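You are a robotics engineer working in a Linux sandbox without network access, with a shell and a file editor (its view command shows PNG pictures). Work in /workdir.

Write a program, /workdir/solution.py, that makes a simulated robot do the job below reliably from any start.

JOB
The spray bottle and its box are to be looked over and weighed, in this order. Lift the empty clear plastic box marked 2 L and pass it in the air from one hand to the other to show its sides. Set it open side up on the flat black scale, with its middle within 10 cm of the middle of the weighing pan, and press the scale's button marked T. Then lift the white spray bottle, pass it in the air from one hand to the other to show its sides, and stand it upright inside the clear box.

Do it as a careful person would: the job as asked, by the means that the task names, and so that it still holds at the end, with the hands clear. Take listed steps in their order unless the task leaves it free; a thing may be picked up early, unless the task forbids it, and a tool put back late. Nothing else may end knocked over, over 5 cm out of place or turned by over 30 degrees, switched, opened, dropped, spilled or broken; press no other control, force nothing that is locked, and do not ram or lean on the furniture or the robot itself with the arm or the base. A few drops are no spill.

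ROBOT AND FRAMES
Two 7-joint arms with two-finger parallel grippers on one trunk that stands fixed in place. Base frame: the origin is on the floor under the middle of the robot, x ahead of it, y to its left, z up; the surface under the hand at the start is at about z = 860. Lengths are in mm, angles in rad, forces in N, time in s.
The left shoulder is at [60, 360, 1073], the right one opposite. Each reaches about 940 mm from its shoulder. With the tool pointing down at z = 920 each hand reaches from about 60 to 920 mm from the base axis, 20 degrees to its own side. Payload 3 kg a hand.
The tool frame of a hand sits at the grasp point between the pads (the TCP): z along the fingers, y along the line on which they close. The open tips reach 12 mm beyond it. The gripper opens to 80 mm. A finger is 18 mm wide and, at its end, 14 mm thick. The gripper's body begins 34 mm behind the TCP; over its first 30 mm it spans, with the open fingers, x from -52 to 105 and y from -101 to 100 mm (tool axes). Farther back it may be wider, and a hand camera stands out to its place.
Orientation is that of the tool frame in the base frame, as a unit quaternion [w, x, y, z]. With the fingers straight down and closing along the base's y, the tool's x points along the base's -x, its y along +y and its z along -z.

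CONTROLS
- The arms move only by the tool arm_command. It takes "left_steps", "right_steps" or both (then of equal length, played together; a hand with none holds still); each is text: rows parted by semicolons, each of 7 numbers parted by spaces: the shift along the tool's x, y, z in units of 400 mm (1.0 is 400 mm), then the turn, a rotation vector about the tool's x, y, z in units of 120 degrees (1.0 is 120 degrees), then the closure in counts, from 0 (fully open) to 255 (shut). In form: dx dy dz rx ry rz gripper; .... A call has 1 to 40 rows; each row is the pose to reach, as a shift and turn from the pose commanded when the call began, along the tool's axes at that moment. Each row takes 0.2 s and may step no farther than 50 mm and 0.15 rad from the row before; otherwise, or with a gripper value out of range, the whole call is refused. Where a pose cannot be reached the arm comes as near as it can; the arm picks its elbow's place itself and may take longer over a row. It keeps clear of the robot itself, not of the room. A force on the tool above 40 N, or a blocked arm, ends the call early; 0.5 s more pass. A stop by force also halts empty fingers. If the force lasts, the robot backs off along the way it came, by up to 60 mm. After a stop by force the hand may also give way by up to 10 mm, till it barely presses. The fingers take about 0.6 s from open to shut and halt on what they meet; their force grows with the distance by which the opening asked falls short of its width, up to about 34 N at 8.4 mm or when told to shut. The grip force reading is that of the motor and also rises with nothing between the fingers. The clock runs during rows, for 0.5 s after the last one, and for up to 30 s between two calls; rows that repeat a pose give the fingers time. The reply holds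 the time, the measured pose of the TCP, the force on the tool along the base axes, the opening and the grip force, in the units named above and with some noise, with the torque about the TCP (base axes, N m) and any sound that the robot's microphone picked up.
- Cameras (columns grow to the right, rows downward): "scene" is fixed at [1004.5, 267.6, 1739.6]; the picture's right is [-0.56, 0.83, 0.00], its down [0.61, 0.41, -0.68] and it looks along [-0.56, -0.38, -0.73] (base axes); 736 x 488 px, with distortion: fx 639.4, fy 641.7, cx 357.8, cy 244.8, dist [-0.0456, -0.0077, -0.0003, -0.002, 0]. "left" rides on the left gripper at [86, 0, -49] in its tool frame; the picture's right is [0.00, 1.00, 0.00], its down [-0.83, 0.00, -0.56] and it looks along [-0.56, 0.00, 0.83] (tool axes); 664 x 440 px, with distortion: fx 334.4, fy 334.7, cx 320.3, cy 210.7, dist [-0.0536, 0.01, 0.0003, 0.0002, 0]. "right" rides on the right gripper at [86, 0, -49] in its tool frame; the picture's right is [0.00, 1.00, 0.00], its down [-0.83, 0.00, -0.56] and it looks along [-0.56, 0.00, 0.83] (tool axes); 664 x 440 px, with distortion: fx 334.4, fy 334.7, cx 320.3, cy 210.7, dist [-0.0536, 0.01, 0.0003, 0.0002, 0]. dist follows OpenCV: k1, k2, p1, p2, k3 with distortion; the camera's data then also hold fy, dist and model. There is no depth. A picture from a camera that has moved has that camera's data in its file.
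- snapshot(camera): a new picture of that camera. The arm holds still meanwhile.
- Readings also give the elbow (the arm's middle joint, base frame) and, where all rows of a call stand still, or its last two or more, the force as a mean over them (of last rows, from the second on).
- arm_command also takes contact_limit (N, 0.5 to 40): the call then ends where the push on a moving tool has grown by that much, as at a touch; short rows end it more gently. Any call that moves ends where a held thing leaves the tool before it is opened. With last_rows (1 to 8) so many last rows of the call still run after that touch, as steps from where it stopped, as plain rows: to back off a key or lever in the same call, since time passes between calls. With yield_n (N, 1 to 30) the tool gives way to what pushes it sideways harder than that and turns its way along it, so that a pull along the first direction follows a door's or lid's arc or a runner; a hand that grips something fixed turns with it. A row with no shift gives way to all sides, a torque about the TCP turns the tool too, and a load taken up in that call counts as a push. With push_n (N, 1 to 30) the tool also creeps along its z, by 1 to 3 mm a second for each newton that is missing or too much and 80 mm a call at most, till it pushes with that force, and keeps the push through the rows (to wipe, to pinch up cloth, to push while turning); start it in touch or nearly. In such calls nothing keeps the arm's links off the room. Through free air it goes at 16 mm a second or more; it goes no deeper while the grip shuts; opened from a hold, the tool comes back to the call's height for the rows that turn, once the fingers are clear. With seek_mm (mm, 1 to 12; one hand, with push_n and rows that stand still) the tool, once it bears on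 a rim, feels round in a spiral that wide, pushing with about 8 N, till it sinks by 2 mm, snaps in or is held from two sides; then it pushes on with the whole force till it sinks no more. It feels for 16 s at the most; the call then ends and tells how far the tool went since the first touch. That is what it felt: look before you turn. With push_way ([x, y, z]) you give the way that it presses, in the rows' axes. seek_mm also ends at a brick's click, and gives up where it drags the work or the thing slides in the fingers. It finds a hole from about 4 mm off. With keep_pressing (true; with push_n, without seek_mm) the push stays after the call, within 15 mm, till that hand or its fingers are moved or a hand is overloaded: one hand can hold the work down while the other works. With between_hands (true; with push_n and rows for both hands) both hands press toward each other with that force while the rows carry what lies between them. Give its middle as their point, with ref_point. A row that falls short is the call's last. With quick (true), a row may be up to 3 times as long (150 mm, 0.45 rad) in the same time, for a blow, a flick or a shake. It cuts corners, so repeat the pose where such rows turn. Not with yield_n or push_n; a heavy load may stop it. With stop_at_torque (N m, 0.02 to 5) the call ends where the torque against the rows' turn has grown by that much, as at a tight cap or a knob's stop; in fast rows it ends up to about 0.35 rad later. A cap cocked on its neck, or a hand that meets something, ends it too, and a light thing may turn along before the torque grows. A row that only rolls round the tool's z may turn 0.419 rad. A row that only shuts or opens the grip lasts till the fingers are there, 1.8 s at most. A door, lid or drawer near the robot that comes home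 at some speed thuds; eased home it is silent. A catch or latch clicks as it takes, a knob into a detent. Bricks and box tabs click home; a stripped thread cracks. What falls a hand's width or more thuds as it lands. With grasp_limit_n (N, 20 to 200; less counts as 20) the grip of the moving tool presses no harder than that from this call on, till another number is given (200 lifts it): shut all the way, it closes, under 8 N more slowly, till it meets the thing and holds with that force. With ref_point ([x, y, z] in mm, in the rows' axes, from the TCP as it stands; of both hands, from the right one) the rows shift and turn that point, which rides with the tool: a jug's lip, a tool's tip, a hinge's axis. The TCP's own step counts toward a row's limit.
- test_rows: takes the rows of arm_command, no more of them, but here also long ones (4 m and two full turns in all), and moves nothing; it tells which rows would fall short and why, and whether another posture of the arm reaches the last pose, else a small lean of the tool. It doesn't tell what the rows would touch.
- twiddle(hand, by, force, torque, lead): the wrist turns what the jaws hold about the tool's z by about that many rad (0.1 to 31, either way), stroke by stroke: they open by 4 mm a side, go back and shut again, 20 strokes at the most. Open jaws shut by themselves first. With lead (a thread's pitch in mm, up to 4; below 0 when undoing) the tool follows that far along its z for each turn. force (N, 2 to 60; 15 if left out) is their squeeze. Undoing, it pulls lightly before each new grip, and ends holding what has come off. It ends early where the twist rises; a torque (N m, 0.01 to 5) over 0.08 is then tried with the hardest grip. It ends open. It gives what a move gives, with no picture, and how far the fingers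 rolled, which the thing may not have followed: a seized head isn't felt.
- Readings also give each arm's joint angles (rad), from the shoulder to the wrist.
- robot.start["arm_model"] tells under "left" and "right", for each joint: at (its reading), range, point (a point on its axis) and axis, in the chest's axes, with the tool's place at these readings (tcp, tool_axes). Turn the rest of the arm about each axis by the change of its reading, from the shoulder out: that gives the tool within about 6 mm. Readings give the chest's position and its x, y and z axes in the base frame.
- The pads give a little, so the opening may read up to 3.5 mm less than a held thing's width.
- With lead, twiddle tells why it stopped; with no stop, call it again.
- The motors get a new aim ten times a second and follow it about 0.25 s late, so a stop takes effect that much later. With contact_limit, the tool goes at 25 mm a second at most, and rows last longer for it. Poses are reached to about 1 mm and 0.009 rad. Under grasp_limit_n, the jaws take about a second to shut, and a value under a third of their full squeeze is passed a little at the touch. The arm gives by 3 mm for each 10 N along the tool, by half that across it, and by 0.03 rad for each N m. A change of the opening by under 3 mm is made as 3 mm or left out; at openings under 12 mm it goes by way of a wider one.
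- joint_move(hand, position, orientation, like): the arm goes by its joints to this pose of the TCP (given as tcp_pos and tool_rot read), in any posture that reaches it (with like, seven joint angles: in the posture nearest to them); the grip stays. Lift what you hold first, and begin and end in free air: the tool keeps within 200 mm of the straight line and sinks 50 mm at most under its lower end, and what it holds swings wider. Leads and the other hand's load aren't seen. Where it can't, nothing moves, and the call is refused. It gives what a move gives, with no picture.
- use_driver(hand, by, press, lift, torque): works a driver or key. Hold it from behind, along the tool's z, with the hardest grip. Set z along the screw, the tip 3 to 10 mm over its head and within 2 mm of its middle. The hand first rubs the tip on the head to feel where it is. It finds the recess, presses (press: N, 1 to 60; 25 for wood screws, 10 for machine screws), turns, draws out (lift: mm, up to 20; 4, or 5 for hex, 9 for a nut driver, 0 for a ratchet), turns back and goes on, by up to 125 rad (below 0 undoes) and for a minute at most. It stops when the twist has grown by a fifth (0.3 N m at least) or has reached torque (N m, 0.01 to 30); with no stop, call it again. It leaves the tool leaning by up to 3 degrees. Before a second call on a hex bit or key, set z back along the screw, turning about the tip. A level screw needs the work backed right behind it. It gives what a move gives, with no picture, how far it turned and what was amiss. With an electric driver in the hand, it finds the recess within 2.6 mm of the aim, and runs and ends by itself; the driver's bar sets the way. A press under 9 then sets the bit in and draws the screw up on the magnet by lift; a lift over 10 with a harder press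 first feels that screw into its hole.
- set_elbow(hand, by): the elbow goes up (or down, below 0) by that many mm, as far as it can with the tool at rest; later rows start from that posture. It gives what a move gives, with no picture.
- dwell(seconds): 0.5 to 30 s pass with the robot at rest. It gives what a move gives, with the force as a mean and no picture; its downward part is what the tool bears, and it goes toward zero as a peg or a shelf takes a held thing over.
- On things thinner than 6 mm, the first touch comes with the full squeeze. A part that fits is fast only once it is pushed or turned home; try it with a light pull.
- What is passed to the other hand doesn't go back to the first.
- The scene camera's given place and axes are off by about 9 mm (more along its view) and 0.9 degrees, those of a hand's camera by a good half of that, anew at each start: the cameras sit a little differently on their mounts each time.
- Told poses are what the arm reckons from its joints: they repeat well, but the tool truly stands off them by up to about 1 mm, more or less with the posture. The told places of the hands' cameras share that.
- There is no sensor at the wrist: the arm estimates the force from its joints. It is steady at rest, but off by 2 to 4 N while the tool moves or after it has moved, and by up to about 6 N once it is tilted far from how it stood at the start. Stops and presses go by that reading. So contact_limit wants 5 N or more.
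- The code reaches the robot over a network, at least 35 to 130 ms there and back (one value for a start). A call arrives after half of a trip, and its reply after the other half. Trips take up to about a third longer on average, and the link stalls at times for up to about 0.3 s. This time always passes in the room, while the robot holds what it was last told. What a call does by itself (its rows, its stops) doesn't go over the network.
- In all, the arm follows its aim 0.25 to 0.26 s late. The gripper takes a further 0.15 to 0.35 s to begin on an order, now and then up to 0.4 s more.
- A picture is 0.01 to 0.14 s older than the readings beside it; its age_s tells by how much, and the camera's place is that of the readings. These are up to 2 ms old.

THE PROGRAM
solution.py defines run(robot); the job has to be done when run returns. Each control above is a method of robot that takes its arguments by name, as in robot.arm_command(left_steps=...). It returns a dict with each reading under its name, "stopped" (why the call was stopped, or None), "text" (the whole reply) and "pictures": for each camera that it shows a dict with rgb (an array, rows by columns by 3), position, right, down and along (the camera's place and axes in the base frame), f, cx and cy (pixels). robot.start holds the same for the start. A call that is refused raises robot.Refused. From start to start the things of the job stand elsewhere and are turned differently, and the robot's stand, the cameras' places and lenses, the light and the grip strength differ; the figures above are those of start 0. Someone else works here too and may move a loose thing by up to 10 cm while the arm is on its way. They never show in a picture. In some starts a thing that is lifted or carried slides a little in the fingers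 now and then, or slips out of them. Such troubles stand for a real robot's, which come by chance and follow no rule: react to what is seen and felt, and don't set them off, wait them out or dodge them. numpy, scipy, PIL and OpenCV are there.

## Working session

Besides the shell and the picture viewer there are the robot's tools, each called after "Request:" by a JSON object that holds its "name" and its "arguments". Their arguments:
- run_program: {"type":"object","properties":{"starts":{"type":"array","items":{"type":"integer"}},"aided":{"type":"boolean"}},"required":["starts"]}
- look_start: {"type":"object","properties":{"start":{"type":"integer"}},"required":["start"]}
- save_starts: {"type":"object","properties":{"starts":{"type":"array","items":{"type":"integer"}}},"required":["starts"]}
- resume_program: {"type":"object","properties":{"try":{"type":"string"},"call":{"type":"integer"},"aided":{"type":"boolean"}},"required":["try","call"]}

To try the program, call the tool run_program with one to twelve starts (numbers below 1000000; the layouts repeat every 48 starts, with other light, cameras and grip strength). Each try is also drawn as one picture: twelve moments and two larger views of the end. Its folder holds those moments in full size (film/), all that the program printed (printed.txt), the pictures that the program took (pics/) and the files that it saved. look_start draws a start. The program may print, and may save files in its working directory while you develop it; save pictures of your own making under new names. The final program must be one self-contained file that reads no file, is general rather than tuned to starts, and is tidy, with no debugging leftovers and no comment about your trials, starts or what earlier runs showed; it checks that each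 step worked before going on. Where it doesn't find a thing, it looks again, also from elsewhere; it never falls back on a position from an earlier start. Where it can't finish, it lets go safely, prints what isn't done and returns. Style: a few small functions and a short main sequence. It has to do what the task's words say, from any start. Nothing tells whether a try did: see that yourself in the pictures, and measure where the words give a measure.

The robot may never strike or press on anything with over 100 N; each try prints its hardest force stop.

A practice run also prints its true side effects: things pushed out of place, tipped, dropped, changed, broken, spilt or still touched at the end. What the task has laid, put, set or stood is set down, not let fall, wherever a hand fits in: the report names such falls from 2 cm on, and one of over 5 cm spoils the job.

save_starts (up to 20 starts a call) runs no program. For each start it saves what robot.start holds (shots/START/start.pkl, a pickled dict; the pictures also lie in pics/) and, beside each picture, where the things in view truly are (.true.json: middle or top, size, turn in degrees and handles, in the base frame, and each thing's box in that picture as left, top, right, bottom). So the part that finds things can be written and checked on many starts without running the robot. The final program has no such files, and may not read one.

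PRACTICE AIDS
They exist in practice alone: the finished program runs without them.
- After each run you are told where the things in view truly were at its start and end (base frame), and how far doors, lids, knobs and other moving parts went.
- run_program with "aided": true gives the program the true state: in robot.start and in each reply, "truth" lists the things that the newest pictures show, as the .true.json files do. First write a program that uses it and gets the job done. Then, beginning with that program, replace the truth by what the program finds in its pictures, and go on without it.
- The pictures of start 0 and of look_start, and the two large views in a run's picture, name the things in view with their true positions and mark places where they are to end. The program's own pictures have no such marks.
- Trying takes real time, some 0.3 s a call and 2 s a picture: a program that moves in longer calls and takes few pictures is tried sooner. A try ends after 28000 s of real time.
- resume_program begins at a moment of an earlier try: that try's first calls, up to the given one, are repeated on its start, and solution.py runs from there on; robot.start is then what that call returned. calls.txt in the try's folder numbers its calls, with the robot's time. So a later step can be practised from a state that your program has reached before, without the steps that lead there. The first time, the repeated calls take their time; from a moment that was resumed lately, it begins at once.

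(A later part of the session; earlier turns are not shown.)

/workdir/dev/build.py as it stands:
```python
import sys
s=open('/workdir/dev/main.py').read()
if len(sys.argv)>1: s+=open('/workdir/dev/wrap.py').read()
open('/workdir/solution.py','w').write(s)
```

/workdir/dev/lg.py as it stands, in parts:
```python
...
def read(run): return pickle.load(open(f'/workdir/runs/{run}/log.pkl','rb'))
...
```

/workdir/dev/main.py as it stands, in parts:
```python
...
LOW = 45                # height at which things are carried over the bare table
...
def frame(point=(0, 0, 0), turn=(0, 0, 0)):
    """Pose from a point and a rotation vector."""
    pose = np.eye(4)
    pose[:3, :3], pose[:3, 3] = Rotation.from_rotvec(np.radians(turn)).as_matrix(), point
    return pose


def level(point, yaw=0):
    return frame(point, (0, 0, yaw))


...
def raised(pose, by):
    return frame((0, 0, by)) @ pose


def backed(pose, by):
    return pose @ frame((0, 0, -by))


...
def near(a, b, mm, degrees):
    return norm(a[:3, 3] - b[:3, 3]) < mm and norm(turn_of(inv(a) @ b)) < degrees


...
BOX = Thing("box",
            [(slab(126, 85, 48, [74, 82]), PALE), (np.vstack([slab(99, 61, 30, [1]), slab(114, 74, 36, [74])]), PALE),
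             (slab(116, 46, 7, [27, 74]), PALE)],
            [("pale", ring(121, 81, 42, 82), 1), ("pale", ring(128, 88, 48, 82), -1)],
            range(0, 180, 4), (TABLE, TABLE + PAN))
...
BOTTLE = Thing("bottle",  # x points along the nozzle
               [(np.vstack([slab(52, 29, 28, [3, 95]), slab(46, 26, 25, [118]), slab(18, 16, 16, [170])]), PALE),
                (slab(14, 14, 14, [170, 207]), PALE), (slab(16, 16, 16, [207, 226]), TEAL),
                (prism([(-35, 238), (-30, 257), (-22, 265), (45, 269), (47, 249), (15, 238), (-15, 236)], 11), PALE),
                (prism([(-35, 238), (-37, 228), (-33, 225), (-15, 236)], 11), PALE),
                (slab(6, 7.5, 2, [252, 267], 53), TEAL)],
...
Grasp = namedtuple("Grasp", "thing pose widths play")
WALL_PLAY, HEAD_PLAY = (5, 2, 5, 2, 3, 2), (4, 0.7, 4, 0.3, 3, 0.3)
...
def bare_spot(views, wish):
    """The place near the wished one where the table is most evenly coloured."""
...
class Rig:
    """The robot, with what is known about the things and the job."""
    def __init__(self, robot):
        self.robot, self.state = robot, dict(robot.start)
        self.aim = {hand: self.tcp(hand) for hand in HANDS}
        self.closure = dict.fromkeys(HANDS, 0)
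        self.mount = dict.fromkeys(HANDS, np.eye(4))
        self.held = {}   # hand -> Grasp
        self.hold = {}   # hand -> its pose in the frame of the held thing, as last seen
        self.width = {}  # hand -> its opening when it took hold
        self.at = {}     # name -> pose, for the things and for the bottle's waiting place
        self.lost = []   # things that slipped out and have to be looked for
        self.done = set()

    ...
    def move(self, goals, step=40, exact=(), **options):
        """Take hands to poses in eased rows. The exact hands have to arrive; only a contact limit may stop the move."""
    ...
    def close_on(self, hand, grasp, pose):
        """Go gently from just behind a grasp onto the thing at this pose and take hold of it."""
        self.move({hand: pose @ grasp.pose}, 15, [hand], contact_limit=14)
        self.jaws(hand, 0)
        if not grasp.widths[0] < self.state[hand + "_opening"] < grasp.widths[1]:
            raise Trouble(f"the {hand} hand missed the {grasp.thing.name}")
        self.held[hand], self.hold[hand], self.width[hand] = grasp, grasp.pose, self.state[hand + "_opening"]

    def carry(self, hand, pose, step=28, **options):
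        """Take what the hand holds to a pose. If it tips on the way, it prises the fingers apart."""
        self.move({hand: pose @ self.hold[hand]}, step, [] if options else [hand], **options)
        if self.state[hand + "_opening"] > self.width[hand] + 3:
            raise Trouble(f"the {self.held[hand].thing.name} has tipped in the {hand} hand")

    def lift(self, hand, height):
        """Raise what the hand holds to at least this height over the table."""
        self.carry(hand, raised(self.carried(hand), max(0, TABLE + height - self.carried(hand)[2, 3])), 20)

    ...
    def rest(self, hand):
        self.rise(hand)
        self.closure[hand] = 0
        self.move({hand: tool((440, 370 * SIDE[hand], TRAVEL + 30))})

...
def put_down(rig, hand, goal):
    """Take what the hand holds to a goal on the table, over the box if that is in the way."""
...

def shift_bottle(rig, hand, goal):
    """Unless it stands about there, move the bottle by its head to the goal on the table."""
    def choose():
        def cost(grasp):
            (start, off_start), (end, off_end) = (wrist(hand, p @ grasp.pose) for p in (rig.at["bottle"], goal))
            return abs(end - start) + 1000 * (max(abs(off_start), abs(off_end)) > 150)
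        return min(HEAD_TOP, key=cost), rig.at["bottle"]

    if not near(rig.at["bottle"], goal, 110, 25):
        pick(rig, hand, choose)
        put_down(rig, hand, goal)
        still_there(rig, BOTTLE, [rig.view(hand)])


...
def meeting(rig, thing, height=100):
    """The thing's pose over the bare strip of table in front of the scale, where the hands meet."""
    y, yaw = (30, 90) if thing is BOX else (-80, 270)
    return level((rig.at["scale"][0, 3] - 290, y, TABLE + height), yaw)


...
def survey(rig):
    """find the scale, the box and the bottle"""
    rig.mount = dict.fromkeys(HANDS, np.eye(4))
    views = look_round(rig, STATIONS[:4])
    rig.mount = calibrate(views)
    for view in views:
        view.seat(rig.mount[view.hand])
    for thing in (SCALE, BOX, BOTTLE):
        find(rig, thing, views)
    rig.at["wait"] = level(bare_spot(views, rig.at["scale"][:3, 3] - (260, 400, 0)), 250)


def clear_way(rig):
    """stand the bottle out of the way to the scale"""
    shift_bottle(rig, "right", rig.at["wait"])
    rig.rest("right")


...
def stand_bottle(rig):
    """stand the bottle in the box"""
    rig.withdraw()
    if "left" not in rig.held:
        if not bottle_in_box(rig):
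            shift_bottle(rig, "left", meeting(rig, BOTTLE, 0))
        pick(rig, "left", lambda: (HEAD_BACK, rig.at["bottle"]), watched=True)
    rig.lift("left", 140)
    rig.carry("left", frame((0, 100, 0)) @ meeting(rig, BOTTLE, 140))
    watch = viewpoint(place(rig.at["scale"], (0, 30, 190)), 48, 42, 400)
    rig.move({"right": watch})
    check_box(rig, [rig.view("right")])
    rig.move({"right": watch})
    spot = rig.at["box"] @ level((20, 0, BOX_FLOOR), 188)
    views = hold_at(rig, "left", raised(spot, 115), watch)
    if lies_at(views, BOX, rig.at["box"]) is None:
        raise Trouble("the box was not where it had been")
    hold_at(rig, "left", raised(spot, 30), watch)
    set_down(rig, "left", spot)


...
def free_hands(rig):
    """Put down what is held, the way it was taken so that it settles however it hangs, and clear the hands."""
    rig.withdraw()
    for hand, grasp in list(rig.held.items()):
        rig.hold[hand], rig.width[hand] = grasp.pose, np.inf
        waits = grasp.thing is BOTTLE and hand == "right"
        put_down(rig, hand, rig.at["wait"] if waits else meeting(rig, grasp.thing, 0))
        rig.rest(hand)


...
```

Request:
{"name": "run_program", "arguments": {"starts": [75,76,78,79,80,81,82], "aided": true}}

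```text
start 75: the program ran to its end; ended at 495 s after 229 calls; force stops 0; side effects: none; picture: runs/024_start75/film.png
truly, at the start (base frame, mm): finished parts box middle [454.0, 239.0, 901.0], turned -92.0 degrees; bench scale pan top [783.0, -200.0, 878.0], turned -90.0 degrees; bench scale tare button middle [679.0, -255.0, 879.0], slid to -0.0 (shut 0.0, open 2.0); spray bottle middle [521.0, -275.0, 995.0], turned -159.0 degrees; tray top [454.0, 239.0, 864.0], turned -92.0 degrees; spray bottle trigger middle [556.0, -262.0, 1085.0], turned to -0.0 degrees (shut 0.0, open 20.0); filament scrap middle [683.0, -328.0, 861.0], turned -60.0 degrees; index card middle [680.0, 235.0, 861.0], turned -94.0 degrees; printed peg middle [670.0, 105.0, 875.0], turned -90.0 degrees; printer file button middle [752.0, -494.0, 889.0], slid to -0.0 (shut 0.0, open 2.0); thick printed peg middle [655.0, 55.0, 875.0], turned -90.0 degrees; bench scale middle [765.0, -200.0, 869.0], turned -90.0 degrees; print head middle [891.0, -501.0, 1080.0], slid to 90.0 (shut 0.0, open 100.0); printer heat button middle [752.0, -526.0, 889.0], slid to -0.0 (shut 0.0, open 2.0); printed base plate middle [785.0, 215.0, 866.0], turned -86.0 degrees; index card middle [685.0, 385.0, 861.0], turned -87.0 degrees
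truly, at the end (base frame, mm): finished parts box middle [789.0, -168.0, 919.0], turned -54.0 degrees; bench scale pan top [783.0, -200.0, 878.0], turned -90.0 degrees; bench scale tare button middle [679.0, -255.0, 879.0], slid to -0.0 (shut 0.0, open 2.0); spray bottle middle [778.0, -150.0, 1017.0], turned 134.0 degrees; tray top [789.0, -168.0, 882.0], turned -54.0 degrees
truly, parts that move: bench scale tare button slides from 0 (shut) to 2 (open) mm: -0 at the start, -0 to 2 on the way, -0 at the end; spray bottle trigger turns from 0 (shut) to 20 (open) degrees: -0 at the start, -0 to -0 on the way, -0 at the end; printer file button slides from 0 (shut) to 2 (open) mm: -0 at the start, -0 to -0 on the way, -0 at the end; print head slides from 0 (shut) to 100 (open) mm: 90 at the start, 90 to 90 on the way, 90 at the end; printer heat button slides from 0 (shut) to 2 (open) mm: -0 at the start, -0 to -0 on the way, -0 at the end; printer print button slides from 0 (shut) to 2 (open) mm: -0 at the start, -0 to -0 on the way, -0 at the end; print bed slides from -32 (shut) to 32 (open) mm: 0 at the start, 0 to 0 on the way, 0 at the end; printer spool turns from 0 (shut) to 360 (open) degrees: -0 at the start, -0 to -0 on the way, -0 at the end

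start 76: the program ran to its end; ended at 297 s after 130 calls; force stops 0; side effects: none; picture: runs/024_start76/film.png
truly, at the start (base frame, mm): finished parts box middle [582.0, 277.0, 901.0], turned 85.0 degrees; bench scale pan top [833.0, -150.0, 878.0], turned -90.0 degrees; bench scale tare button middle [729.0, -205.0, 879.0], slid to -0.0 (shut 0.0, open 2.0); spray bottle middle [495.0, -245.0, 995.0], turned -109.0 degrees; tray top [582.0, 277.0, 864.0], turned 85.0 degrees; spray bottle trigger middle [507.0, -210.0, 1085.0], turned to -0.0 degrees (shut 0.0, open 20.0); thick printed peg middle [705.0, 105.0, 875.0], turned -90.0 degrees; printed peg middle [720.0, 155.0, 875.0], turned -90.0 degrees; index card middle [730.0, 285.0, 861.0], turned -94.0 degrees; filament scrap middle [733.0, -278.0, 861.0], turned -60.0 degrees; printed hook middle [731.0, 34.0, 864.0], turned -140.0 degrees; bench scale middle [815.0, -150.0, 869.0], turned -90.0 degrees; printed hook middle [801.0, 121.0, 864.0], turned -65.0 degrees; printed test cube middle [810.0, 15.0, 870.0], turned -75.0 degrees; printed base plate middle [835.0, 265.0, 866.0], turned -86.0 degrees
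truly, at the end (base frame, mm): finished parts box middle [839.0, -118.0, 919.0], turned 127.0 degrees; bench scale pan top [833.0, -150.0, 878.0], turned -90.0 degrees; bench scale tare button middle [729.0, -205.0, 879.0], slid to -0.0 (shut 0.0, open 2.0); spray bottle middle [826.0, -104.0, 1017.0], turned 135.0 degrees; tray top [839.0, -118.0, 882.0], turned 127.0 degrees
truly, parts that move: bench scale tare button slides from 0 (shut) to 2 (open) mm: -0 at the start, -0 to 2 on the way, -0 at the end; spray bottle trigger turns from 0 (shut) to 20 (open) degrees: -0 at the start, -0 to -0 on the way, -0 at the end; print head slides from 0 (shut) to 100 (open) mm: 90 at the start, 90 to 90 on the way, 90 at the end; print bed slides from -32 (shut) to 32 (open) mm: 0 at the start, 0 to 0 on the way, 0 at the end; printer carriage slides from -55 (shut) to 30 (open) mm: 0 at the start, 0 to 0 on the way, 0 at the end; printer spool turns from 0 (shut) to 360 (open) degrees: -0 at the start, -0 to -0 on the way, -0 at the end; printer power switch turns from -11 (shut) to 11 (open) degrees: -11 at the start, -11 to -11 on the way, -11 at the end; printer file button slides from 0 (shut) to 2 (open) mm: -0 at the start, -0 to -0 on the way, -0 at the end

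start 78: the program ran to its end; ended at 505 s after 227 calls; force stops 0; side effects: none; picture: runs/024_start78/film.png
truly, at the start (base frame, mm): finished parts box middle [480.0, 172.0, 901.0], turned -170.0 degrees; bench scale pan top [783.0, -200.0, 878.0], turned -90.0 degrees; bench scale tare button middle [679.0, -255.0, 879.0], slid to -0.0 (shut 0.0, open 2.0); spray bottle middle [516.0, -271.0, 995.0], turned 141.0 degrees; spray bottle trigger middle [544.0, -294.0, 1085.0], turned to -0.0 degrees (shut 0.0, open 20.0); index card middle [680.0, 235.0, 861.0], turned -94.0 degrees; printed peg middle [670.0, 105.0, 875.0], turned -90.0 degrees; thick printed peg middle [655.0, 55.0, 875.0], turned -90.0 degrees; printed base plate middle [785.0, 215.0, 866.0], turned -86.0 degrees; index card middle [685.0, 385.0, 861.0], turned -87.0 degrees; printed hook middle [751.0, 71.0, 864.0], turned -65.0 degrees; filament scrap middle [683.0, -328.0, 861.0], turned -60.0 degrees; index card middle [790.0, 380.0, 861.0], turned -97.0 degrees; printed hook middle [681.0, -16.0, 864.0], turned -140.0 degrees; bench scale middle [765.0, -200.0, 869.0], turned -90.0 degrees; filament scrap middle [878.0, 299.0, 861.0], turned -110.0 degrees
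truly, at the end (base frame, mm): finished parts box middle [790.0, -168.0, 919.0], turned -54.0 degrees; bench scale pan top [783.0, -200.0, 878.0], turned -90.0 degrees; bench scale tare button middle [679.0, -255.0, 879.0], slid to -0.0 (shut 0.0, open 2.0); spray bottle middle [777.0, -152.0, 1017.0], turned 134.0 degrees; tray top [790.0, -168.0, 882.0], turned -54.0 degrees
truly, parts that move: bench scale tare button slides from 0 (shut) to 2 (open) mm: -0 at the start, -0 to 2 on the way, -0 at the end; spray bottle trigger turns from 0 (shut) to 20 (open) degrees: -0 at the start, -0 to -0 on the way, -0 at the end; printer file button slides from 0 (shut) to 2 (open) mm: -0 at the start, -0 to -0 on the way, -0 at the end; print head slides from 0 (shut) to 100 (open) mm: 90 at the start, 90 to 90 on the way, 90 at the end; printer heat button slides from 0 (shut) to 2 (open) mm: -0 at the start, -0 to -0 on the way, -0 at the end; printer spool turns from 0 (shut) to 360 (open) degrees: -0 at the start, -0 to -0 on the way, -0 at the end; print bed slides from -32 (shut) to 32 (open) mm: 0 at the start, 0 to 0 on the way, 0 at the end; printer power switch turns from -11 (shut) to 11 (open) degrees: -11 at the start, -11 to -11 on the way, -11 at the end

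start 79: the program ran to its end; ended at 381 s after 171 calls; force stops 0; side effects: none; picture: runs/024_start79/film.png
truly, at the start (base frame, mm): finished parts box middle [451.0, 137.0, 901.0], turned 85.0 degrees; bench scale pan top [783.0, -100.0, 878.0], turned -90.0 degrees; bench scale tare button middle [679.0, -155.0, 879.0], slid to -0.0 (shut 0.0, open 2.0); spray bottle middle [455.0, -130.0, 995.0], turned 16.0 degrees; tray top [451.0, 137.0, 864.0], turned 85.0 degrees; thick printed peg middle [655.0, 155.0, 875.0], turned -90.0 degrees; spray bottle trigger middle [419.0, -140.0, 1085.0], turned to -0.0 degrees (shut 0.0, open 20.0); printed peg middle [670.0, 205.0, 875.0], turned -90.0 degrees; printed hook middle [681.0, 84.0, 864.0], turned -140.0 degrees; print head middle [891.0, -402.0, 1080.0], slid to 90.0 (shut 0.0, open 100.0); printed hook middle [751.0, 171.0, 864.0], turned -65.0 degrees; filament scrap middle [683.0, -228.0, 861.0], turned -60.0 degrees; printed test cube middle [760.0, 65.0, 870.0], turned -75.0 degrees; printer file button middle [752.0, -394.0, 889.0], slid to -0.0 (shut 0.0, open 2.0); index card middle [680.0, 335.0, 861.0], turned -94.0 degrees; printer heat button middle [752.0, -426.0, 889.0], slid to -0.0 (shut 0.0, open 2.0)
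truly, at the end (base frame, mm): finished parts box middle [788.0, -67.0, 919.0], turned 125.0 degrees; bench scale pan top [783.0, -100.0, 878.0], turned -90.0 degrees; bench scale tare button middle [679.0, -155.0, 879.0], slid to -0.0 (shut 0.0, open 2.0); spray bottle middle [489.0, -82.0, 995.0], turned 90.0 degrees; tray top [788.0, -67.0, 882.0], turned 125.0 degrees; spray bottle trigger middle [489.0, -119.0, 1085.0], turned to -0.0 degrees (shut 0.0, open 20.0)
truly, parts that move: bench scale tare button slides from 0 (shut) to 2 (open) mm: -0 at the start, -0 to 2 on the way, -0 at the end; spray bottle trigger turns from 0 (shut) to 20 (open) degrees: -0 at the start, -0 to -0 on the way, -0 at the end; print head slides from 0 (shut) to 100 (open) mm: 90 at the start, 90 to 90 on the way, 90 at the end; printer file button slides from 0 (shut) to 2 (open) mm: -0 at the start, -0 to -0 on the way, -0 at the end; printer heat button slides from 0 (shut) to 2 (open) mm: -0 at the start, -0 to -0 on the way, -0 at the end; printer print button slides from 0 (shut) to 2 (open) mm: -0 at the start, -0 to -0 on the way, -0 at the end; print bed slides from -32 (shut) to 32 (open) mm: 0 at the start, 0 to 0 on the way, 0 at the end; printer carriage slides from -55 (shut) to 30 (open) mm: 0 at the start, 0 to 0 on the way, 0 at the end

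start 80: the program ran to its end; ended at 406 s after 229 calls; force stops 0; side effects: spray tipped; spray on the floor; spray was dropped, not set down; picture: runs/024_start80/film.png
truly, at the start (base frame, mm): finished parts box middle [498.0, 348.0, 901.0], turned 114.0 degrees; bench scale pan top [783.0, -150.0, 878.0], turned -90.0 degrees; bench scale tare button middle [679.0, -205.0, 879.0], slid to -0.0 (shut 0.0, open 2.0); spray bottle middle [445.0, -266.0, 995.0], turned -17.0 degrees; tray top [498.0, 348.0, 864.0], turned 114.0 degrees; index card middle [680.0, 285.0, 861.0], turned -94.0 degrees; printed peg middle [670.0, 155.0, 875.0], turned -90.0 degrees; printed base plate middle [785.0, 265.0, 866.0], turned -86.0 degrees; thick printed peg middle [655.0, 105.0, 875.0], turned -90.0 degrees; index card middle [685.0, 435.0, 861.0], turned -87.0 degrees; printed hook middle [751.0, 121.0, 864.0], turned -65.0 degrees; index card middle [790.0, 430.0, 861.0], turned -97.0 degrees; filament scrap middle [683.0, -278.0, 861.0], turned -60.0 degrees; bench scale middle [765.0, -150.0, 869.0], turned -90.0 degrees; print head middle [891.0, -452.0, 1080.0], slid to 90.0 (shut 0.0, open 100.0); printed hook middle [681.0, 34.0, 864.0], turned -140.0 degrees
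truly, at the end (base frame, mm): finished parts box middle [791.0, -117.0, 919.0], turned 126.0 degrees; bench scale pan top [783.0, -150.0, 878.0], turned -90.0 degrees; bench scale tare button middle [679.0, -205.0, 879.0], slid to -0.0 (shut 0.0, open 2.0); tray top [791.0, -117.0, 882.0], turned 126.0 degrees
truly, parts that move: bench scale tare button slides from 0 (shut) to 2 (open) mm: -0 at the start, -0 to 2 on the way, -0 at the end; print head slides from 0 (shut) to 100 (open) mm: 90 at the start, 90 to 90 on the way, 90 at the end; printer spool turns from 0 (shut) to 360 (open) degrees: -0 at the start, -0 to -0 on the way, -0 at the end; spray bottle trigger turns from 0 (shut) to 20 (open) degrees: -0 at the start, -0 to -0 on the way, -0 at the end; printer file button slides from 0 (shut) to 2 (open) mm: -0 at the start, -0 to -0 on the way, -0 at the end; printer heat button slides from 0 (shut) to 2 (open) mm: -0 at the start, -0 to -0 on the way, -0 at the end; printer print button slides from 0 (shut) to 2 (open) mm: -0 at the start, -0 to -0 on the way, -0 at the end; printer power switch turns from -11 (shut) to 11 (open) degrees: -11 at the start, -11 to -11 on the way, -11 at the end

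start 81: the program ran to its end; ended at 536 s after 235 calls; force stops 0; side effects: none; picture: runs/024_start81/film.png
truly, at the start (base frame, mm): finished parts box middle [399.0, 329.0, 901.0], turned 102.0 degrees; bench scale pan top [733.0, -150.0, 878.0], turned -90.0 degrees; bench scale tare button middle [629.0, -205.0, 879.0], slid to -0.0 (shut 0.0, open 2.0); spray bottle middle [517.0, -198.0, 995.0], turned 171.0 degrees; tray top [399.0, 329.0, 864.0], turned 102.0 degrees; spray bottle trigger middle [554.0, -204.0, 1085.0], turned to -0.0 degrees (shut 0.0, open 20.0); printed peg middle [620.0, 155.0, 875.0], turned -90.0 degrees; thick printed peg middle [605.0, 105.0, 875.0], turned -90.0 degrees; index card middle [630.0, 285.0, 861.0], turned -94.0 degrees; printed hook middle [701.0, 121.0, 864.0], turned -65.0 degrees; printed base plate middle [735.0, 265.0, 866.0], turned -86.0 degrees; printed hook middle [631.0, 34.0, 864.0], turned -140.0 degrees; printed test cube middle [710.0, 15.0, 870.0], turned -75.0 degrees; index card middle [635.0, 435.0, 861.0], turned -87.0 degrees; filament scrap middle [633.0, -278.0, 861.0], turned -60.0 degrees; bench scale middle [715.0, -150.0, 869.0], turned -90.0 degrees
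truly, at the end (base frame, mm): finished parts box middle [443.0, 31.0, 901.0], turned 90.0 degrees; bench scale pan top [733.0, -150.0, 878.0], turned -90.0 degrees; bench scale tare button middle [629.0, -205.0, 879.0], slid to -0.0 (shut 0.0, open 2.0); spray bottle middle [472.0, -555.0, 995.0], turned 70.0 degrees; tray top [443.0, 31.0, 864.0], turned 90.0 degrees; spray bottle trigger middle [459.0, -590.0, 1085.0], turned to -0.0 degrees (shut 0.0, open 20.0)
truly, parts that move: bench scale tare button slides from 0 (shut) to 2 (open) mm: -0 at the start, -0 to -0 on the way, -0 at the end; spray bottle trigger turns from 0 (shut) to 20 (open) degrees: -0 at the start, -0 to -0 on the way, -0 at the end; print head slides from 0 (shut) to 100 (open) mm: 90 at the start, 90 to 90 on the way, 90 at the end; printer file button slides from 0 (shut) to 2 (open) mm: -0 at the start, -0 to -0 on the way, -0 at the end; printer spool turns from 0 (shut) to 360 (open) degrees: -0 at the start, -0 to -0 on the way, -0 at the end; print bed slides from -32 (shut) to 32 (open) mm: 0 at the start, 0 to 0 on the way, 0 at the end; printer carriage slides from -55 (shut) to 30 (open) mm: 0 at the start, 0 to 0 on the way, 0 at the end; printer power switch turns from -11 (shut) to 11 (open) degrees: -11 at the start, -11 to -11 on the way, -11 at the end

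start 82: the program ran to its end; ended at 239 s after 112 calls; force stops 0; side effects: none; picture: runs/024_start82/film.png
truly, at the start (base frame, mm): finished parts box middle [472.0, 138.0, 901.0], turned -63.0 degrees; bench scale pan top [783.0, -150.0, 878.0], turned -90.0 degrees; bench scale tare button middle [679.0, -205.0, 879.0], slid to -0.0 (shut 0.0, open 2.0); spray bottle middle [425.0, -212.0, 995.0], turned -82.0 degrees; tray top [472.0, 138.0, 864.0], turned -63.0 degrees; spray bottle trigger middle [420.0, -175.0, 1085.0], turned to -0.0 degrees (shut 0.0, open 20.0); printed peg middle [670.0, 155.0, 875.0], turned -90.0 degrees; thick printed peg middle [655.0, 105.0, 875.0], turned -90.0 degrees; index card middle [680.0, 285.0, 861.0], turned -94.0 degrees; printed base plate middle [785.0, 265.0, 866.0], turned -86.0 degrees; printed hook middle [751.0, 121.0, 864.0], turned -65.0 degrees; print head middle [891.0, -451.0, 1080.0], slid to 90.0 (shut 0.0, open 100.0); printed hook middle [681.0, 34.0, 864.0], turned -140.0 degrees; index card middle [685.0, 435.0, 861.0], turned -87.0 degrees; printed test cube middle [760.0, 15.0, 870.0], turned -75.0 degrees; printer file button middle [752.0, -444.0, 889.0], slid to -0.0 (shut 0.0, open 2.0)
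truly, at the end (base frame, mm): finished parts box middle [794.0, -113.0, 919.0], turned -54.0 degrees; bench scale pan top [783.0, -150.0, 878.0], turned -90.0 degrees; bench scale tare button middle [679.0, -205.0, 879.0], slid to -0.0 (shut 0.0, open 2.0); spray bottle middle [781.0, -91.0, 1017.0], turned 134.0 degrees; tray top [794.0, -113.0, 882.0], turned -54.0 degrees
truly, parts that move: bench scale tare button slides from 0 (shut) to 2 (open) mm: -0 at the start, -0 to 2 on the way, -0 at the end; spray bottle trigger turns from 0 (shut) to 20 (open) degrees: -0 at the start, -0 to -0 on the way, -0 at the end; print head slides from 0 (shut) to 100 (open) mm: 90 at the start, 90 to 90 on the way, 90 at the end; printer file button slides from 0 (shut) to 2 (open) mm: -0 at the start, -0 to -0 on the way, -0 at the end; printer spool turns from 0 (shut) to 360 (open) degrees: -0 at the start, -0 to -0 on the way, -0 at the end; printer heat button slides from 0 (shut) to 2 (open) mm: -0 at the start, -0 to -0 on the way, -0 at the end; printer print button slides from 0 (shut) to 2 (open) mm: -0 at the start, -0 to -0 on the way, -0 at the end; print bed slides from -32 (shut) to 32 (open) mm: 0 at the start, 0 to 0 on the way, 0 at the end
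```

```bash
cd /workdir; short(){ cut -c1-190 | sed 's/ q -\?[0-9].* -\?[0-9]\.[0-9] / /'; }; grep -n "Trouble\|INJECT\|Not done\|Could\|Done" runs/024_*/printed.txt | cut -c1-200; sed -n '/INJECT/,$p' runs/024_start79/printed.txt | short | grep -v "^FIT" | head -100
```

```text
runs/024_start75/printed.txt:56:Trouble while trying to pass the box from the left hand to the right: injected askew
runs/024_start75/printed.txt:101:Trouble while trying to set the box on the scale: injected askew
runs/024_start75/printed.txt:165:Trouble while trying to pass the bottle from the right hand to the left: injected askew
runs/024_start75/printed.txt:207:Trouble while trying to stand the bottle in the box: injected askew
runs/024_start75/printed.txt:244:Trouble while trying to stand the bottle in the box: injected askew
runs/024_start75/printed.txt:289:Done: the bottle stands in the tared box on the scale.
runs/024_start76/printed.txt:65:INJECT drop right
runs/024_start76/printed.txt:67:Trouble while trying to set the box on the scale: the box slipped out of the right hand
runs/024_start76/printed.txt:162:Done: the bottle stands in the tared box on the scale.
runs/024_start78/printed.txt:54:Trouble while trying to pass the box from the left hand to the right: injected askew
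runs/024_start78/printed.txt:97:Trouble while trying to set the box on the scale: injected askew
runs/024_start78/printed.txt:162:Trouble while trying to pass the bottle from the right hand to the left: injected askew
runs/024_start78/printed.txt:205:Trouble while trying to stand the bottle in the box: injected askew
runs/024_start78/printed.txt:242:Trouble while trying to stand the bottle in the box: injected askew
runs/024_start78/printed.txt:287:Done: the bottle stands in the tared box on the scale.
runs/024_start79/printed.txt:114:INJECT box off
runs/024_start79/printed.txt:115:Trouble while trying to stand the bottle in the box: injected
runs/024_start79/printed.txt:154:Trouble while trying to press T: the right hand did not get to its place
runs/024_start79/printed.txt:163:Trouble while trying to press T: the right hand did not get to its place
runs/024_start79/printed.txt:172:Trouble while trying to press T: the right hand did not get to its place
runs/024_start79/printed.txt:181:Trouble while trying to press T: the right hand did not get to its place
runs/024_start79/printed.txt:190:Trouble while trying to press T: the right hand did not get to its place
runs/024_start79/printed.txt:199:Trouble while trying to press T: the right hand did not get to its place
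runs/024_start79/printed.txt:208:Trouble while trying to press T: the right hand did not get to its place
runs/024_start79/printed.txt:213:Not done: press T; stand the bottle in the box; see the bottle upright in the box, with the hands clear
runs/024_start80/printed.txt:93:Trouble while trying to pass the bottle from the right hand to the left: the bottle slipped out of the right hand
runs/024_start80/printed.txt:110:INJECT drop right
runs/024_start80/printed.txt:112:Trouble while trying to pass the bottle from the right hand to the left: the bottle slipped out of the right hand
runs/024_start80/printed.txt:132:Trouble while trying to pass the bottle from the right hand to the left: the bottle is not to be seen standing anywhere
runs/024_start80/printed.txt:151:Trouble while trying to pass the bottle from the right hand to the left: the bottle is not to be seen standing anywhere
runs/024_start80/printed.txt:170:Trouble while trying to pass the bottle from the right hand to the left: the bottle is not to be seen standing anywhere
runs/024_start80/printed.txt:189:Trouble while trying to pass the bottle from the right hand to the left: the bottle is not to be seen standing anywhere
runs/024_start80/printed.txt:208:Trouble while trying to pass the bottle from the right hand to the left: the bottle is not to be seen standing anywhere
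runs/024_start80/printed.txt:227:Trouble while trying to pass the bottle from the right hand to the left: the bottle is not to be seen standing anywhere
runs/024_start80/printed.txt:230:Not done: pass the bottle from the right hand to the left; stand the bottle in the box; see the bottle upright in the box, with the hands clear
runs/024_start81/printed.txt:69:Trouble while trying to set the box on the scale: injected always
runs/024_start81/printed.txt:100:Trouble while trying to set the box on the scale: injected always
runs/024_start81/printed.txt:131:Trouble while trying to set the box on the scale: injected always
runs/024_start81/printed.txt:162:Trouble while trying to set the box on the scale: injected always
runs/024_start81/printed.txt:193:Trouble while trying to set the box on the scale: injected always
runs/024_start81/printed.txt:224:Trouble while trying to set the box on the scale: injected always
runs/024_start81/printed.txt:255:Trouble while trying to set the box on the scale: injected always
runs/024_start81/printed.txt:287:Trouble while trying to set the box on the scale: injected always
runs/024_start81/printed.txt:298:Not done: set the box on the scale; press T; pass the bottle from the right hand to the left; stand the bottle in the box; see the bottle upright in the box, with the 
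runs/024_start82/printed.txt:122:INJECT drop left
runs/024_start82/printed.txt:143:Done: the bottle stands in the tared box on the scale.
INJECT box off
Trouble while trying to stand the bottle in the box: injected
  r 209.7 [ 440 -371 1299] e1/0.2 Fz -0.1 op 80.0  
  l 211.3 [ 489   37 1248] e2/0.0 Fz -5.7 op 24.0  
  l 213.5 [ 490  -64 1246] e2/0.2 Fz -6.3 op 24.0  
  l 216.0 [ 490  -63 1153] e3/0.5 Fz -4.0 op 24.0  
  l 218.9 [ 490  -63 1113] e16/0.1 Fz -2.7 op 24.0 6 stopped in row 11 (left hand): TOUCH
  l 221.1 [ 490  -63 1113] e0/0.1 Fz 2.3 op 80.0  
  l 223.6 [ 491   41 1161] e1/0.1 Fz 1.9 op 80.0  
  l 225.6 [ 491   40 1270] e1/0.1 Fz 1.1 op 80.0  
  l 230.2 [ 440  370 1301] e1/0.4 Fz 0.0 op 80.0  
STEP set_box
  r 235.3 [ 733 -145 1269] e2/0.4 Fz 1.4 op 80.0  
  l 235.3 [ 713  148 1264] e1/0.5 Fz 0.1 op 80.0  
  r 238.2 [ 733 -146 1053] e1/0.4 Fz 0.3 op 80.0  
  l 238.2 [ 713  148 1265] e0/0.5 Fz -0.7 op 80.0  
  r 240.2 [ 743 -137  989] e2/0.4 Fz 1.0 op 80.0  
  l 240.2 [ 713  148 1265] e0/0.5 Fz 0.4 op 80.0  
  r 243.5 [ 756 -133  935] e2/0.3 Fz 1.5 op 80.0 14 
  r 245.7 [ 756 -133  935] e2/0.4 Fz 1.4 op 2.8  
  r 247.9 [ 756 -133  980] e1/0.3 Fz -2.7 op 2.8  
  l 251.4 [ 440  370 1302] e2/0.3 Fz -0.2 op 80.0  
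  l 254.4 [ 612  129 1249] e1/0.5 Fz -0.4 op 80.0  
  r 256.3 [ 751 -135 1005] e1/0.6 Fz -3.0 op 2.8  
  r 260.8 [ 750 -135  935] e15/0.6 Fz -1.1 op 2.8 6 stopped in row 17 (right hand): TOUCH
  r 263.0 [ 750 -135  935] e1/0.3 Fz -0.4 op 59.8  
  r 265.4 [ 730 -150 1052] e1/0.3 Fz -1.5 op 59.8  
  l 268.8 [ 440  370 1302] e2/0.2 Fz 0.3 op 80.0  
STEP press_tare
  r 272.9 [ 661 -163 1006] e1/0.5 Fz 0.7 op 0.0  
  r 275.1 [ 669 -160  985] e84/1.1 Fz 0.9 op 0.0 14 stopped in row 4 (right hand): the arm was blocked
Trouble while trying to press T: the right hand did not get to its place
  r 277.2 [ 669 -160  985] e0/0.0 Fz 0.9 op 79.6  
  r 279.6 [ 646 -176 1102] e1/0.0 Fz 0.3 op 79.6  
  r 282.1 [ 646 -176 1270] e0/0.1 Fz -0.4 op 79.6  
  r 285.1 [ 440 -370 1300] e0/0.3 Fz -0.6 op 79.6  
STEP press_tare
  r 288.9 [ 661 -166 1006] e1/0.1 Fz 0.1 op 0.0  
  r 291.2 [ 669 -162  984] e83/0.7 Fz -0.2 op 0.0 14 stopped in row 4 (right hand): the arm was blocked (forearm on something outside)
Trouble while trying to press T: the right hand did not get to its place
  r 293.5 [ 669 -162  984] e0/0.1 Fz -0.1 op 79.6  
  r 295.9 [ 646 -178 1100] e0/0.1 Fz -1.0 op 79.6  
  r 298.3 [ 646 -178 1270] e1/0.2 Fz -1.5 op 79.6  
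  r 301.4 [ 440 -370 1300] e0/0.3 Fz -0.1 op 79.6  
STEP press_tare
  r 305.2 [ 660 -166 1006] e0/0.2 Fz -0.2 op 0.0  
  r 307.6 [ 671 -162  985] e84/0.9 Fz -1.1 op 0.0 14 stopped in row 4 (right hand): the arm was blocked (forearm on something outside)
Trouble while trying to press T: the right hand did not get to its place
  r 309.7 [ 671 -162  985] e0/0.0 Fz -1.2 op 80.0  
  r 312.1 [ 648 -177 1101] e0/0.1 Fz -1.2 op 80.0  
  r 314.5 [ 648 -178 1270] e1/0.0 Fz -1.0 op 80.0  
  r 317.6 [ 439 -370 1301] e1/0.1 Fz -0.1 op 80.0  
STEP press_tare
  r 321.2 [ 660 -166 1006] e0/0.3 Fz 0.5 op 0.0  
  r 323.5 [ 668 -163  986] e85/0.8 Fz 0.3 op 0.0 14 stopped in row 4 (right hand): the arm was blocked (forearm on something outside)
Trouble while trying to press T: the right hand did not get to its place
  r 325.7 [ 668 -162  985] e1/0.1 Fz 1.3 op 80.0  
  r 328.2 [ 645 -179 1102] e1/0.2 Fz -0.5 op 80.0  
  r 330.6 [ 646 -179 1270] e1/0.1 Fz -0.5 op 80.0  
  r 333.6 [ 441 -370 1300] e1/0.1 Fz -1.0 op 80.0  
STEP press_tare
  r 337.3 [ 660 -166 1006] e1/0.2 Fz 1.8 op 0.0  
  r 339.6 [ 669 -161  987] e86/0.8 Fz -0.5 op 0.0 14 stopped in row 4 (right hand): the arm was blocked (forearm on something outside)
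Trouble while trying to press T: the right hand did not get to its place
  r 341.6 [ 669 -161  987] e1/0.0 Fz 0.5 op 80.0  
  r 344.0 [ 646 -178 1104] e1/0.0 Fz -0.8 op 80.0  
  r 346.5 [ 646 -177 1270] e1/0.0 Fz -1.3 op 80.0  
  r 349.5 [ 441 -372 1300] e2/0.3 Fz 0.9 op 80.0  
STEP press_tare
  r 353.1 [ 660 -166 1007] e1/0.3 Fz 1.8 op 0.0  
  r 355.2 [ 667 -162  988] e87/0.6 Fz 1.2 op 0.0 14 stopped in row 4 (right hand): the arm was blocked (forearm on something outside)
Trouble while trying to press T: the right hand did not get to its place
  r 357.3 [ 667 -162  988] e0/0.0 Fz 1.3 op 79.6  
  r 359.7 [ 644 -178 1104] e0/0.0 Fz -1.1 op 79.6  
  r 362.1 [ 644 -178 1270] e1/0.0 Fz -0.7 op 79.6  
  r 365.2 [ 440 -371 1300] e1/0.4 Fz 0.3 op 79.6  
STEP press_tare
  r 368.9 [ 660 -166 1006] e1/0.2 Fz 0.3 op 0.0  
  r 371.1 [ 670 -162  990] e89/1.3 Fz 0.4 op 0.0 14 stopped in row 4 (right hand): the arm was blocked (forearm on something outside)
Trouble while trying to press T: the right hand did not get to its place
  r 373.4 [ 669 -162  989] e1/0.3 Fz -0.3 op 80.0  
  r 375.8 [ 646 -178 1106] e1/0.3 Fz -0.2 op 80.0  
  r 378.4 [ 647 -177 1269] e1/0.4 Fz 0.4 op 80.0  
  r 381.4 [ 442 -370 1300] e2/0.2 Fz -0.2 op 80.0  
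Not done: press T; stand the bottle in the box; see the bottle upright in the box, with the hands clear
                                                                                                                                                                                              
```

```bash
cd /workdir; short(){ cut -c1-190 | sed 's/ q -\?[0-9].* -\?[0-9]\.[0-9] / /'; }; sed -n 82,116p runs/024_start80/printed.txt | short; echo; sed -n 116,143p runs/024_start82/printed.txt | short; ls runs/024_start79/film
```

```text
  r 146.2 [ 440 -369 1300] e1/0.2 Fz 0.5 op 80.1  
STEP pass_bottle
  r 149.7 [ 500 -613 1272] e2/0.3 Fz 1.2 op 80.1  
FIT v21 bottle (524 -548 860 y-110 t0.0) -> (524 -549 860 y-110 t0.0) q0.67/0.50 true [524.0, -552.0, 995.0] y70.0 t0 ERR [-1.1 -0.1  0. ]
  r 151.6 [ 500 -614 1221] e1/0.3 Fz 1.5 op 80.1  
FIT v22 bottle (524 -549 860 y-110 t0.0) -> (524 -549 860 y-110 t0.0) q0.75/0.60 true [524.0, -552.0, 995.0] y70.0 t0 ERR [-1.3 -0.6  0. ]
  r 153.5 [ 509 -587 1162] e1/0.3 Fz 1.0 op 80.1  
FIT v23 bottle (524 -549 860 y-110 t0.0) -> (524 -549 860 y-110 t0.0) q0.66/0.53 true [524.0, -552.0, 995.0] y70.0 t0 ERR [-1.  -0.2  0. ]
  r 156.6 [ 518 -566 1112] e1/0.2 Fz 1.0 op 80.1 14 
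  r 158.6 [ 518 -566 1112] e1/0.2 Fz 0.8 op 24.0  
  r 160.3 [ 518 -566 1155] e1/0.3 Fz 0.2 op 0.0  stopped in row 7 (right hand): the held thing left the tool
Trouble while trying to pass the bottle from the right hand to the left: the bottle slipped out of the right hand
  r 162.2 [ 518 -566 1154] e0/0.1 Fz 0.0 op 80.1  
  r 164.6 [ 501 -610 1265] e1/0.1 Fz 0.0 op 80.1  
  r 168.1 [ 440 -371 1300] e1/0.3 Fz 0.0 op 80.1  
  r 170.5 [ 439 -504 1321] e1/0.1 Fz 1.0 op 80.1  
DETECT v24 bottle (522 -552 860 y-109 t0.0) ['0.72/0.72', '0.72/0.72', '0.31/0.31', '0.73/0.73', '0.47/0.47', '0.47/0.47', '0.26/0.26', '0.36/0.36'] true [520.0, -554.0, 995.0] y72.0 t0
STEP pass_bottle
  r 175.9 [ 499 -618 1270] e1/0.3 Fz 1.1 op 80.1  
FIT v25 bottle (522 -552 860 y-109 t0.0) -> (521 -552 860 y-109 t0.0) q0.70/0.53 true [520.0, -554.0, 995.0] y72.0 t0 ERR [-0.3 -1.  -0. ]
  r 177.8 [ 499 -618 1220] e1/0.3 Fz 2.1 op 80.1  
FIT v26 bottle (521 -552 860 y-109 t0.0) -> (521 -551 860 y-108 t0.0) q0.74/0.59 true [520.0, -554.0, 995.0] y72.0 t0 ERR [-0.  -0.3 -0. ]
  r 179.7 [ 508 -591 1161] e1/0.3 Fz 1.0 op 80.1  
FIT v27 bottle (521 -551 860 y-108 t0.0) -> (521 -551 860 y-108 t0.0) q0.67/0.53 true [520.0, -554.0, 995.0] y72.0 t0 ERR [ 0.1 -0.7 -0. ]
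  r 182.8 [ 515 -570 1111] e0/0.4 Fz 1.6 op 80.1 14 
  r 184.9 [ 515 -570 1111] e0/0.4 Fz 2.9 op 24.0  
  r 187.1 [ 516 -570 1156] e1/0.2 Fz -7.0 op 24.0  
  r 191.8 [ 492  -99 1157] e1/0.2 Fz -7.1 op 24.0  
INJECT drop right
  r 195.3 [ 493  -99 1156] e1/0.1 Fz 0.6 op 0.0  
Trouble while trying to pass the bottle from the right hand to the left: the bottle slipped out of the right hand
  r 197.4 [ 493  -99 1156] e1/0.1 Fz 0.7 op 80.1  
  r 199.8 [ 493 -146 1267] e1/0.0 Fz 1.7 op 80.1  
  r 203.8 [ 440 -370 1300] e0/0.2 Fz 1.3 op 80.1  
  r 206.5 [ 442 -105 1321] e1/0.2 Fz 0.6 op 80.1  

  l 211.5 [ 769  -83 1244] e2/0.2 Fz -9.3 op 24.0  
FIT v27 bottle (780 -95 995 y-46 t0.2) -> (774 -90 997 y-46 t2.2) q0.69/0.69 true [782.0, -97.0, 1131.0] y134.0 t2 ERR [-1.2  0.8  1.2]
FIT v27 bottle (780 -95 995 y-46 t0.2) -> (775 -90 997 y-46 t2.2) q0.69/0.69 true [782.0, -97.0, 1131.0] y134.0 t2 ERR [-1.   1.   1.1]
FIT v27 bottle (780 -95 995 y-46 t0.2) -> (774 -91 998 y-47 t2.2) q0.69/0.69 true [782.0, -97.0, 1131.0] y134.0 t2 ERR [-1.4  0.6  1.3]
FIT v27 box (792 -111 878 y126 t0.0) -> (792 -112 878 y126 t0.0) q0.60/0.60 true [793.0, -113.0, 919.0] y-54.0 t0 ERR [-1.5  1.4 -0. ]
  l 214.3 [ 769  -81 1157] e2/0.4 Fz -9.6 op 24.0  
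INJECT drop left
  l 218.1 [ 769  -81 1158] e1/0.4 Fz -1.2 op 24.0  
FIT v28 bottle (783 -94 912 y-46 t0.3) -> (784 -94 884 y-46 t0.9) q0.61/0.61 true [784.0, -96.0, 1017.0] y135.0 t0 ERR [ 0.1 -0.3  2.5]
FIT v28 bottle (783 -94 912 y-46 t0.3) -> (785 -95 883 y-46 t1.3) q0.62/0.62 true [784.0, -96.0, 1017.0] y135.0 t0 ERR [ 0.9 -0.2  0.8]
FIT v28 bottle (783 -94 912 y-46 t0.3) -> (784 -95 885 y-46 t1.0) q0.61/0.61 true [784.0, -96.0, 1017.0] y135.0 t0 ERR [-0.  -0.7  2.7]
  l 220.1 [ 771  -83 1184] e1/0.4 Fz -10.0 op 24.0  
FIT v29 bottle (783 -95 911 y-46 t0.4) -> (767 -79 910 y-46 t4.4) q0.69/0.69 true [778.0, -90.0, 1042.0] y134.0 t5 ERR [-1.6  0.3  2.2]
FIT v29 bottle (783 -95 911 y-46 t0.4) -> (767 -79 910 y-46 t4.5) q0.69/0.69 true [778.0, -90.0, 1042.0] y134.0 t5 ERR [-1.5  0.4  2. ]
FIT v29 bottle (783 -95 911 y-46 t0.4) -> (766 -79 910 y-47 t4.6) q0.68/0.68 true [778.0, -90.0, 1042.0] y134.0 t5 ERR [-1.9  0.1  2.6]
  l 222.2 [ 771  -82 1184] e2/0.4 Fz -10.6 op 24.0  
FIT v30 bottle (782 -93 910 y-46 t0.3) -> (777 -90 910 y-46 t1.4) q0.68/0.68 true [784.0, -95.0, 1043.0] y134.0 t2 ERR [-1.9  0.   2.2]
FIT v30 bottle (782 -93 910 y-46 t0.3) -> (778 -90 910 y-46 t1.4) q0.68/0.68 true [784.0, -95.0, 1043.0] y134.0 t2 ERR [-1.8  0.2  2.1]
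FIT v30 bottle (782 -93 910 y-46 t0.3) -> (777 -90 911 y-47 t1.4) q0.69/0.69 true [784.0, -95.0, 1043.0] y134.0 t2 ERR [-2.2 -0.5  2.8]
  l 225.1 [ 771  -82 1159] e16/0.3 Fz -4.6 op 24.0 6 stopped in row 10 (left hand): TOUCH
  l 227.1 [ 771  -82 1159] e0/0.2 Fz -1.5 op 79.6  
  l 229.6 [ 696   -5 1193] e1/0.2 Fz -1.4 op 79.6  
STEP check_end
  l 231.4 [ 695   -5 1270] e1/0.2 Fz -1.7 op 79.6  
  l 235.4 [ 439  369 1300] e2/0.2 Fz -1.8 op 79.6  
FIT v31 bottle (781 -95 882 y-46 t0.0) -> (778 -86 882 y-47 t0.0) q0.65/0.65 true [781.0, -91.0, 1017.0] y134.0 t0 ERR [-1.   2.2 -0. ]
  r 238.5 [ 440 -371 1297] e3/0.5 Fz 0.9 op 80.1  
Done: the bottle stands in the tared box on the scale.
00_0s.png
01_33s.png
02_58s.png
03_76s.png
04_100s.png
05_122s.png
06_155s.png
07_188s.png
08_224s.png
09_263s.png
10_328s.png
11_381s.png
```

View /workdir/runs/024_start79/film.png

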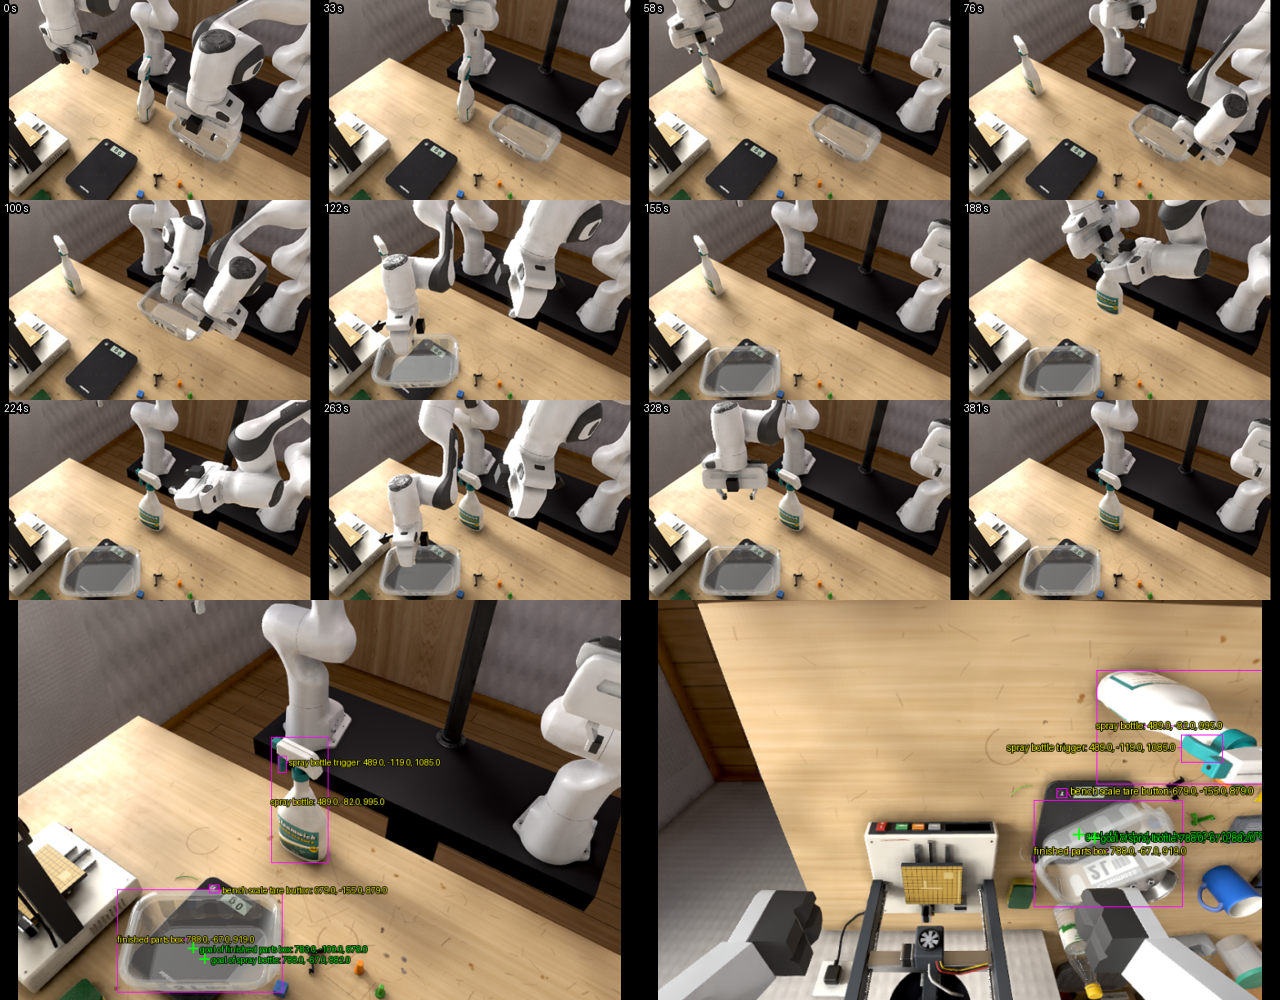

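```bash
cd /workdir; python3 - <<'E'
s=open('dev/main.py').read()
def rep(a,b):
    global s
    assert s.count(a)==1,(s.count(a),a)
    s=s.replace(a,b)
rep('''        self.at = {}     # name -> pose, for the things and for the bottle's waiting place
''','''        self.at = {}     # name of a thing -> where it last stood
        self.aside = {}  # hand -> a place within its reach where the bottle is out of the way
''')
rep('''def shift_bottle(rig, hand, goal):
    """Unless it stands about there, move the bottle by its head to the goal on the table."""
    def choose():''','''def shift_bottle(rig, hand):
    """Unless it stands about there, move the bottle by its head to its place on that hand's side."""
    def choose():''')
rep('''    if not near(rig.at["bottle"], goal, 110, 25):
''','''    goal = rig.aside[hand]
    if not near(rig.at["bottle"], goal, 110, 25):
''')
rep('''    rig.at["wait"] = level(bare_spot(views, rig.at["scale"][:3, 3] - (260, 400, 0)), 250)
''','''    rig.aside["right"] = level(bare_spot(views, rig.at["scale"][:3, 3] - (260, 400, 0)), 250)
    rig.aside["left"] = frame((0, 300, 0)) @ meeting(rig, BOTTLE, 0)
''')
s=s.replace('shift_bottle(rig, "right", rig.at["wait"])','shift_bottle(rig, "right")')
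rep('shift_bottle(rig, "left", meeting(rig, BOTTLE, 0))','shift_bottle(rig, "left")')
rep('''        waits = grasp.thing is BOTTLE and hand == "right"
        put_down(rig, hand, rig.at["wait"] if waits else meeting(rig, grasp.thing, 0))
''','''        put_down(rig, hand, rig.aside[hand] if grasp.thing is BOTTLE else meeting(rig, BOX, 0))
''')
open('dev/main.py','w').write(s)
E
grep -n '"wait"' dev/main.py
cat > dev/probe93.py <<'E'

def run(robot):
    s=Rig(robot)
    s.mount={'left':frame((5.3,2.6,-10.2),(0.1,-0.2,-0.2)),'right':frame((-2.4,-4.3,-2.8),(0.2,-0.1,-0.1))}
    box=level((425,104,860),103)
    s.at={'scale':level((733.5,-100.5,860),0),'box':box}
    g=Grasp(BOX,GRIP,(1.2,30),WALL_PLAY)
    def show():
        t=[t for t in robot.snapshot(camera='scene')['truth'] if 'box' in t['name']]
        print('BOX',[(x['centre'],x['tilt']) for x in t])
    try:
        s.move({'left':backed(box@GRIP,55)})
        s.close_on('left',g,box); s.width['left']=99
        s.carry('left',raised(box,LOW),12)
        s.rest('right')
        s.lift('left',100)
        s.carry('left',meeting(s,BOX))
        robot.dwell(seconds=4); show()
        for k in range(3):
            s.carry('left',frame((0,150,0))@meeting(s,BOX)); s.carry('left',meeting(s,BOX)); show()
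    except Trouble as e: print(e)
E
python3 dev/build.py dev; echo "GRIP=tool((117,0,60),-90,0,-12)" >> solution.py; cat dev/probe93.py >> solution.py
```

```text
(no output)
```

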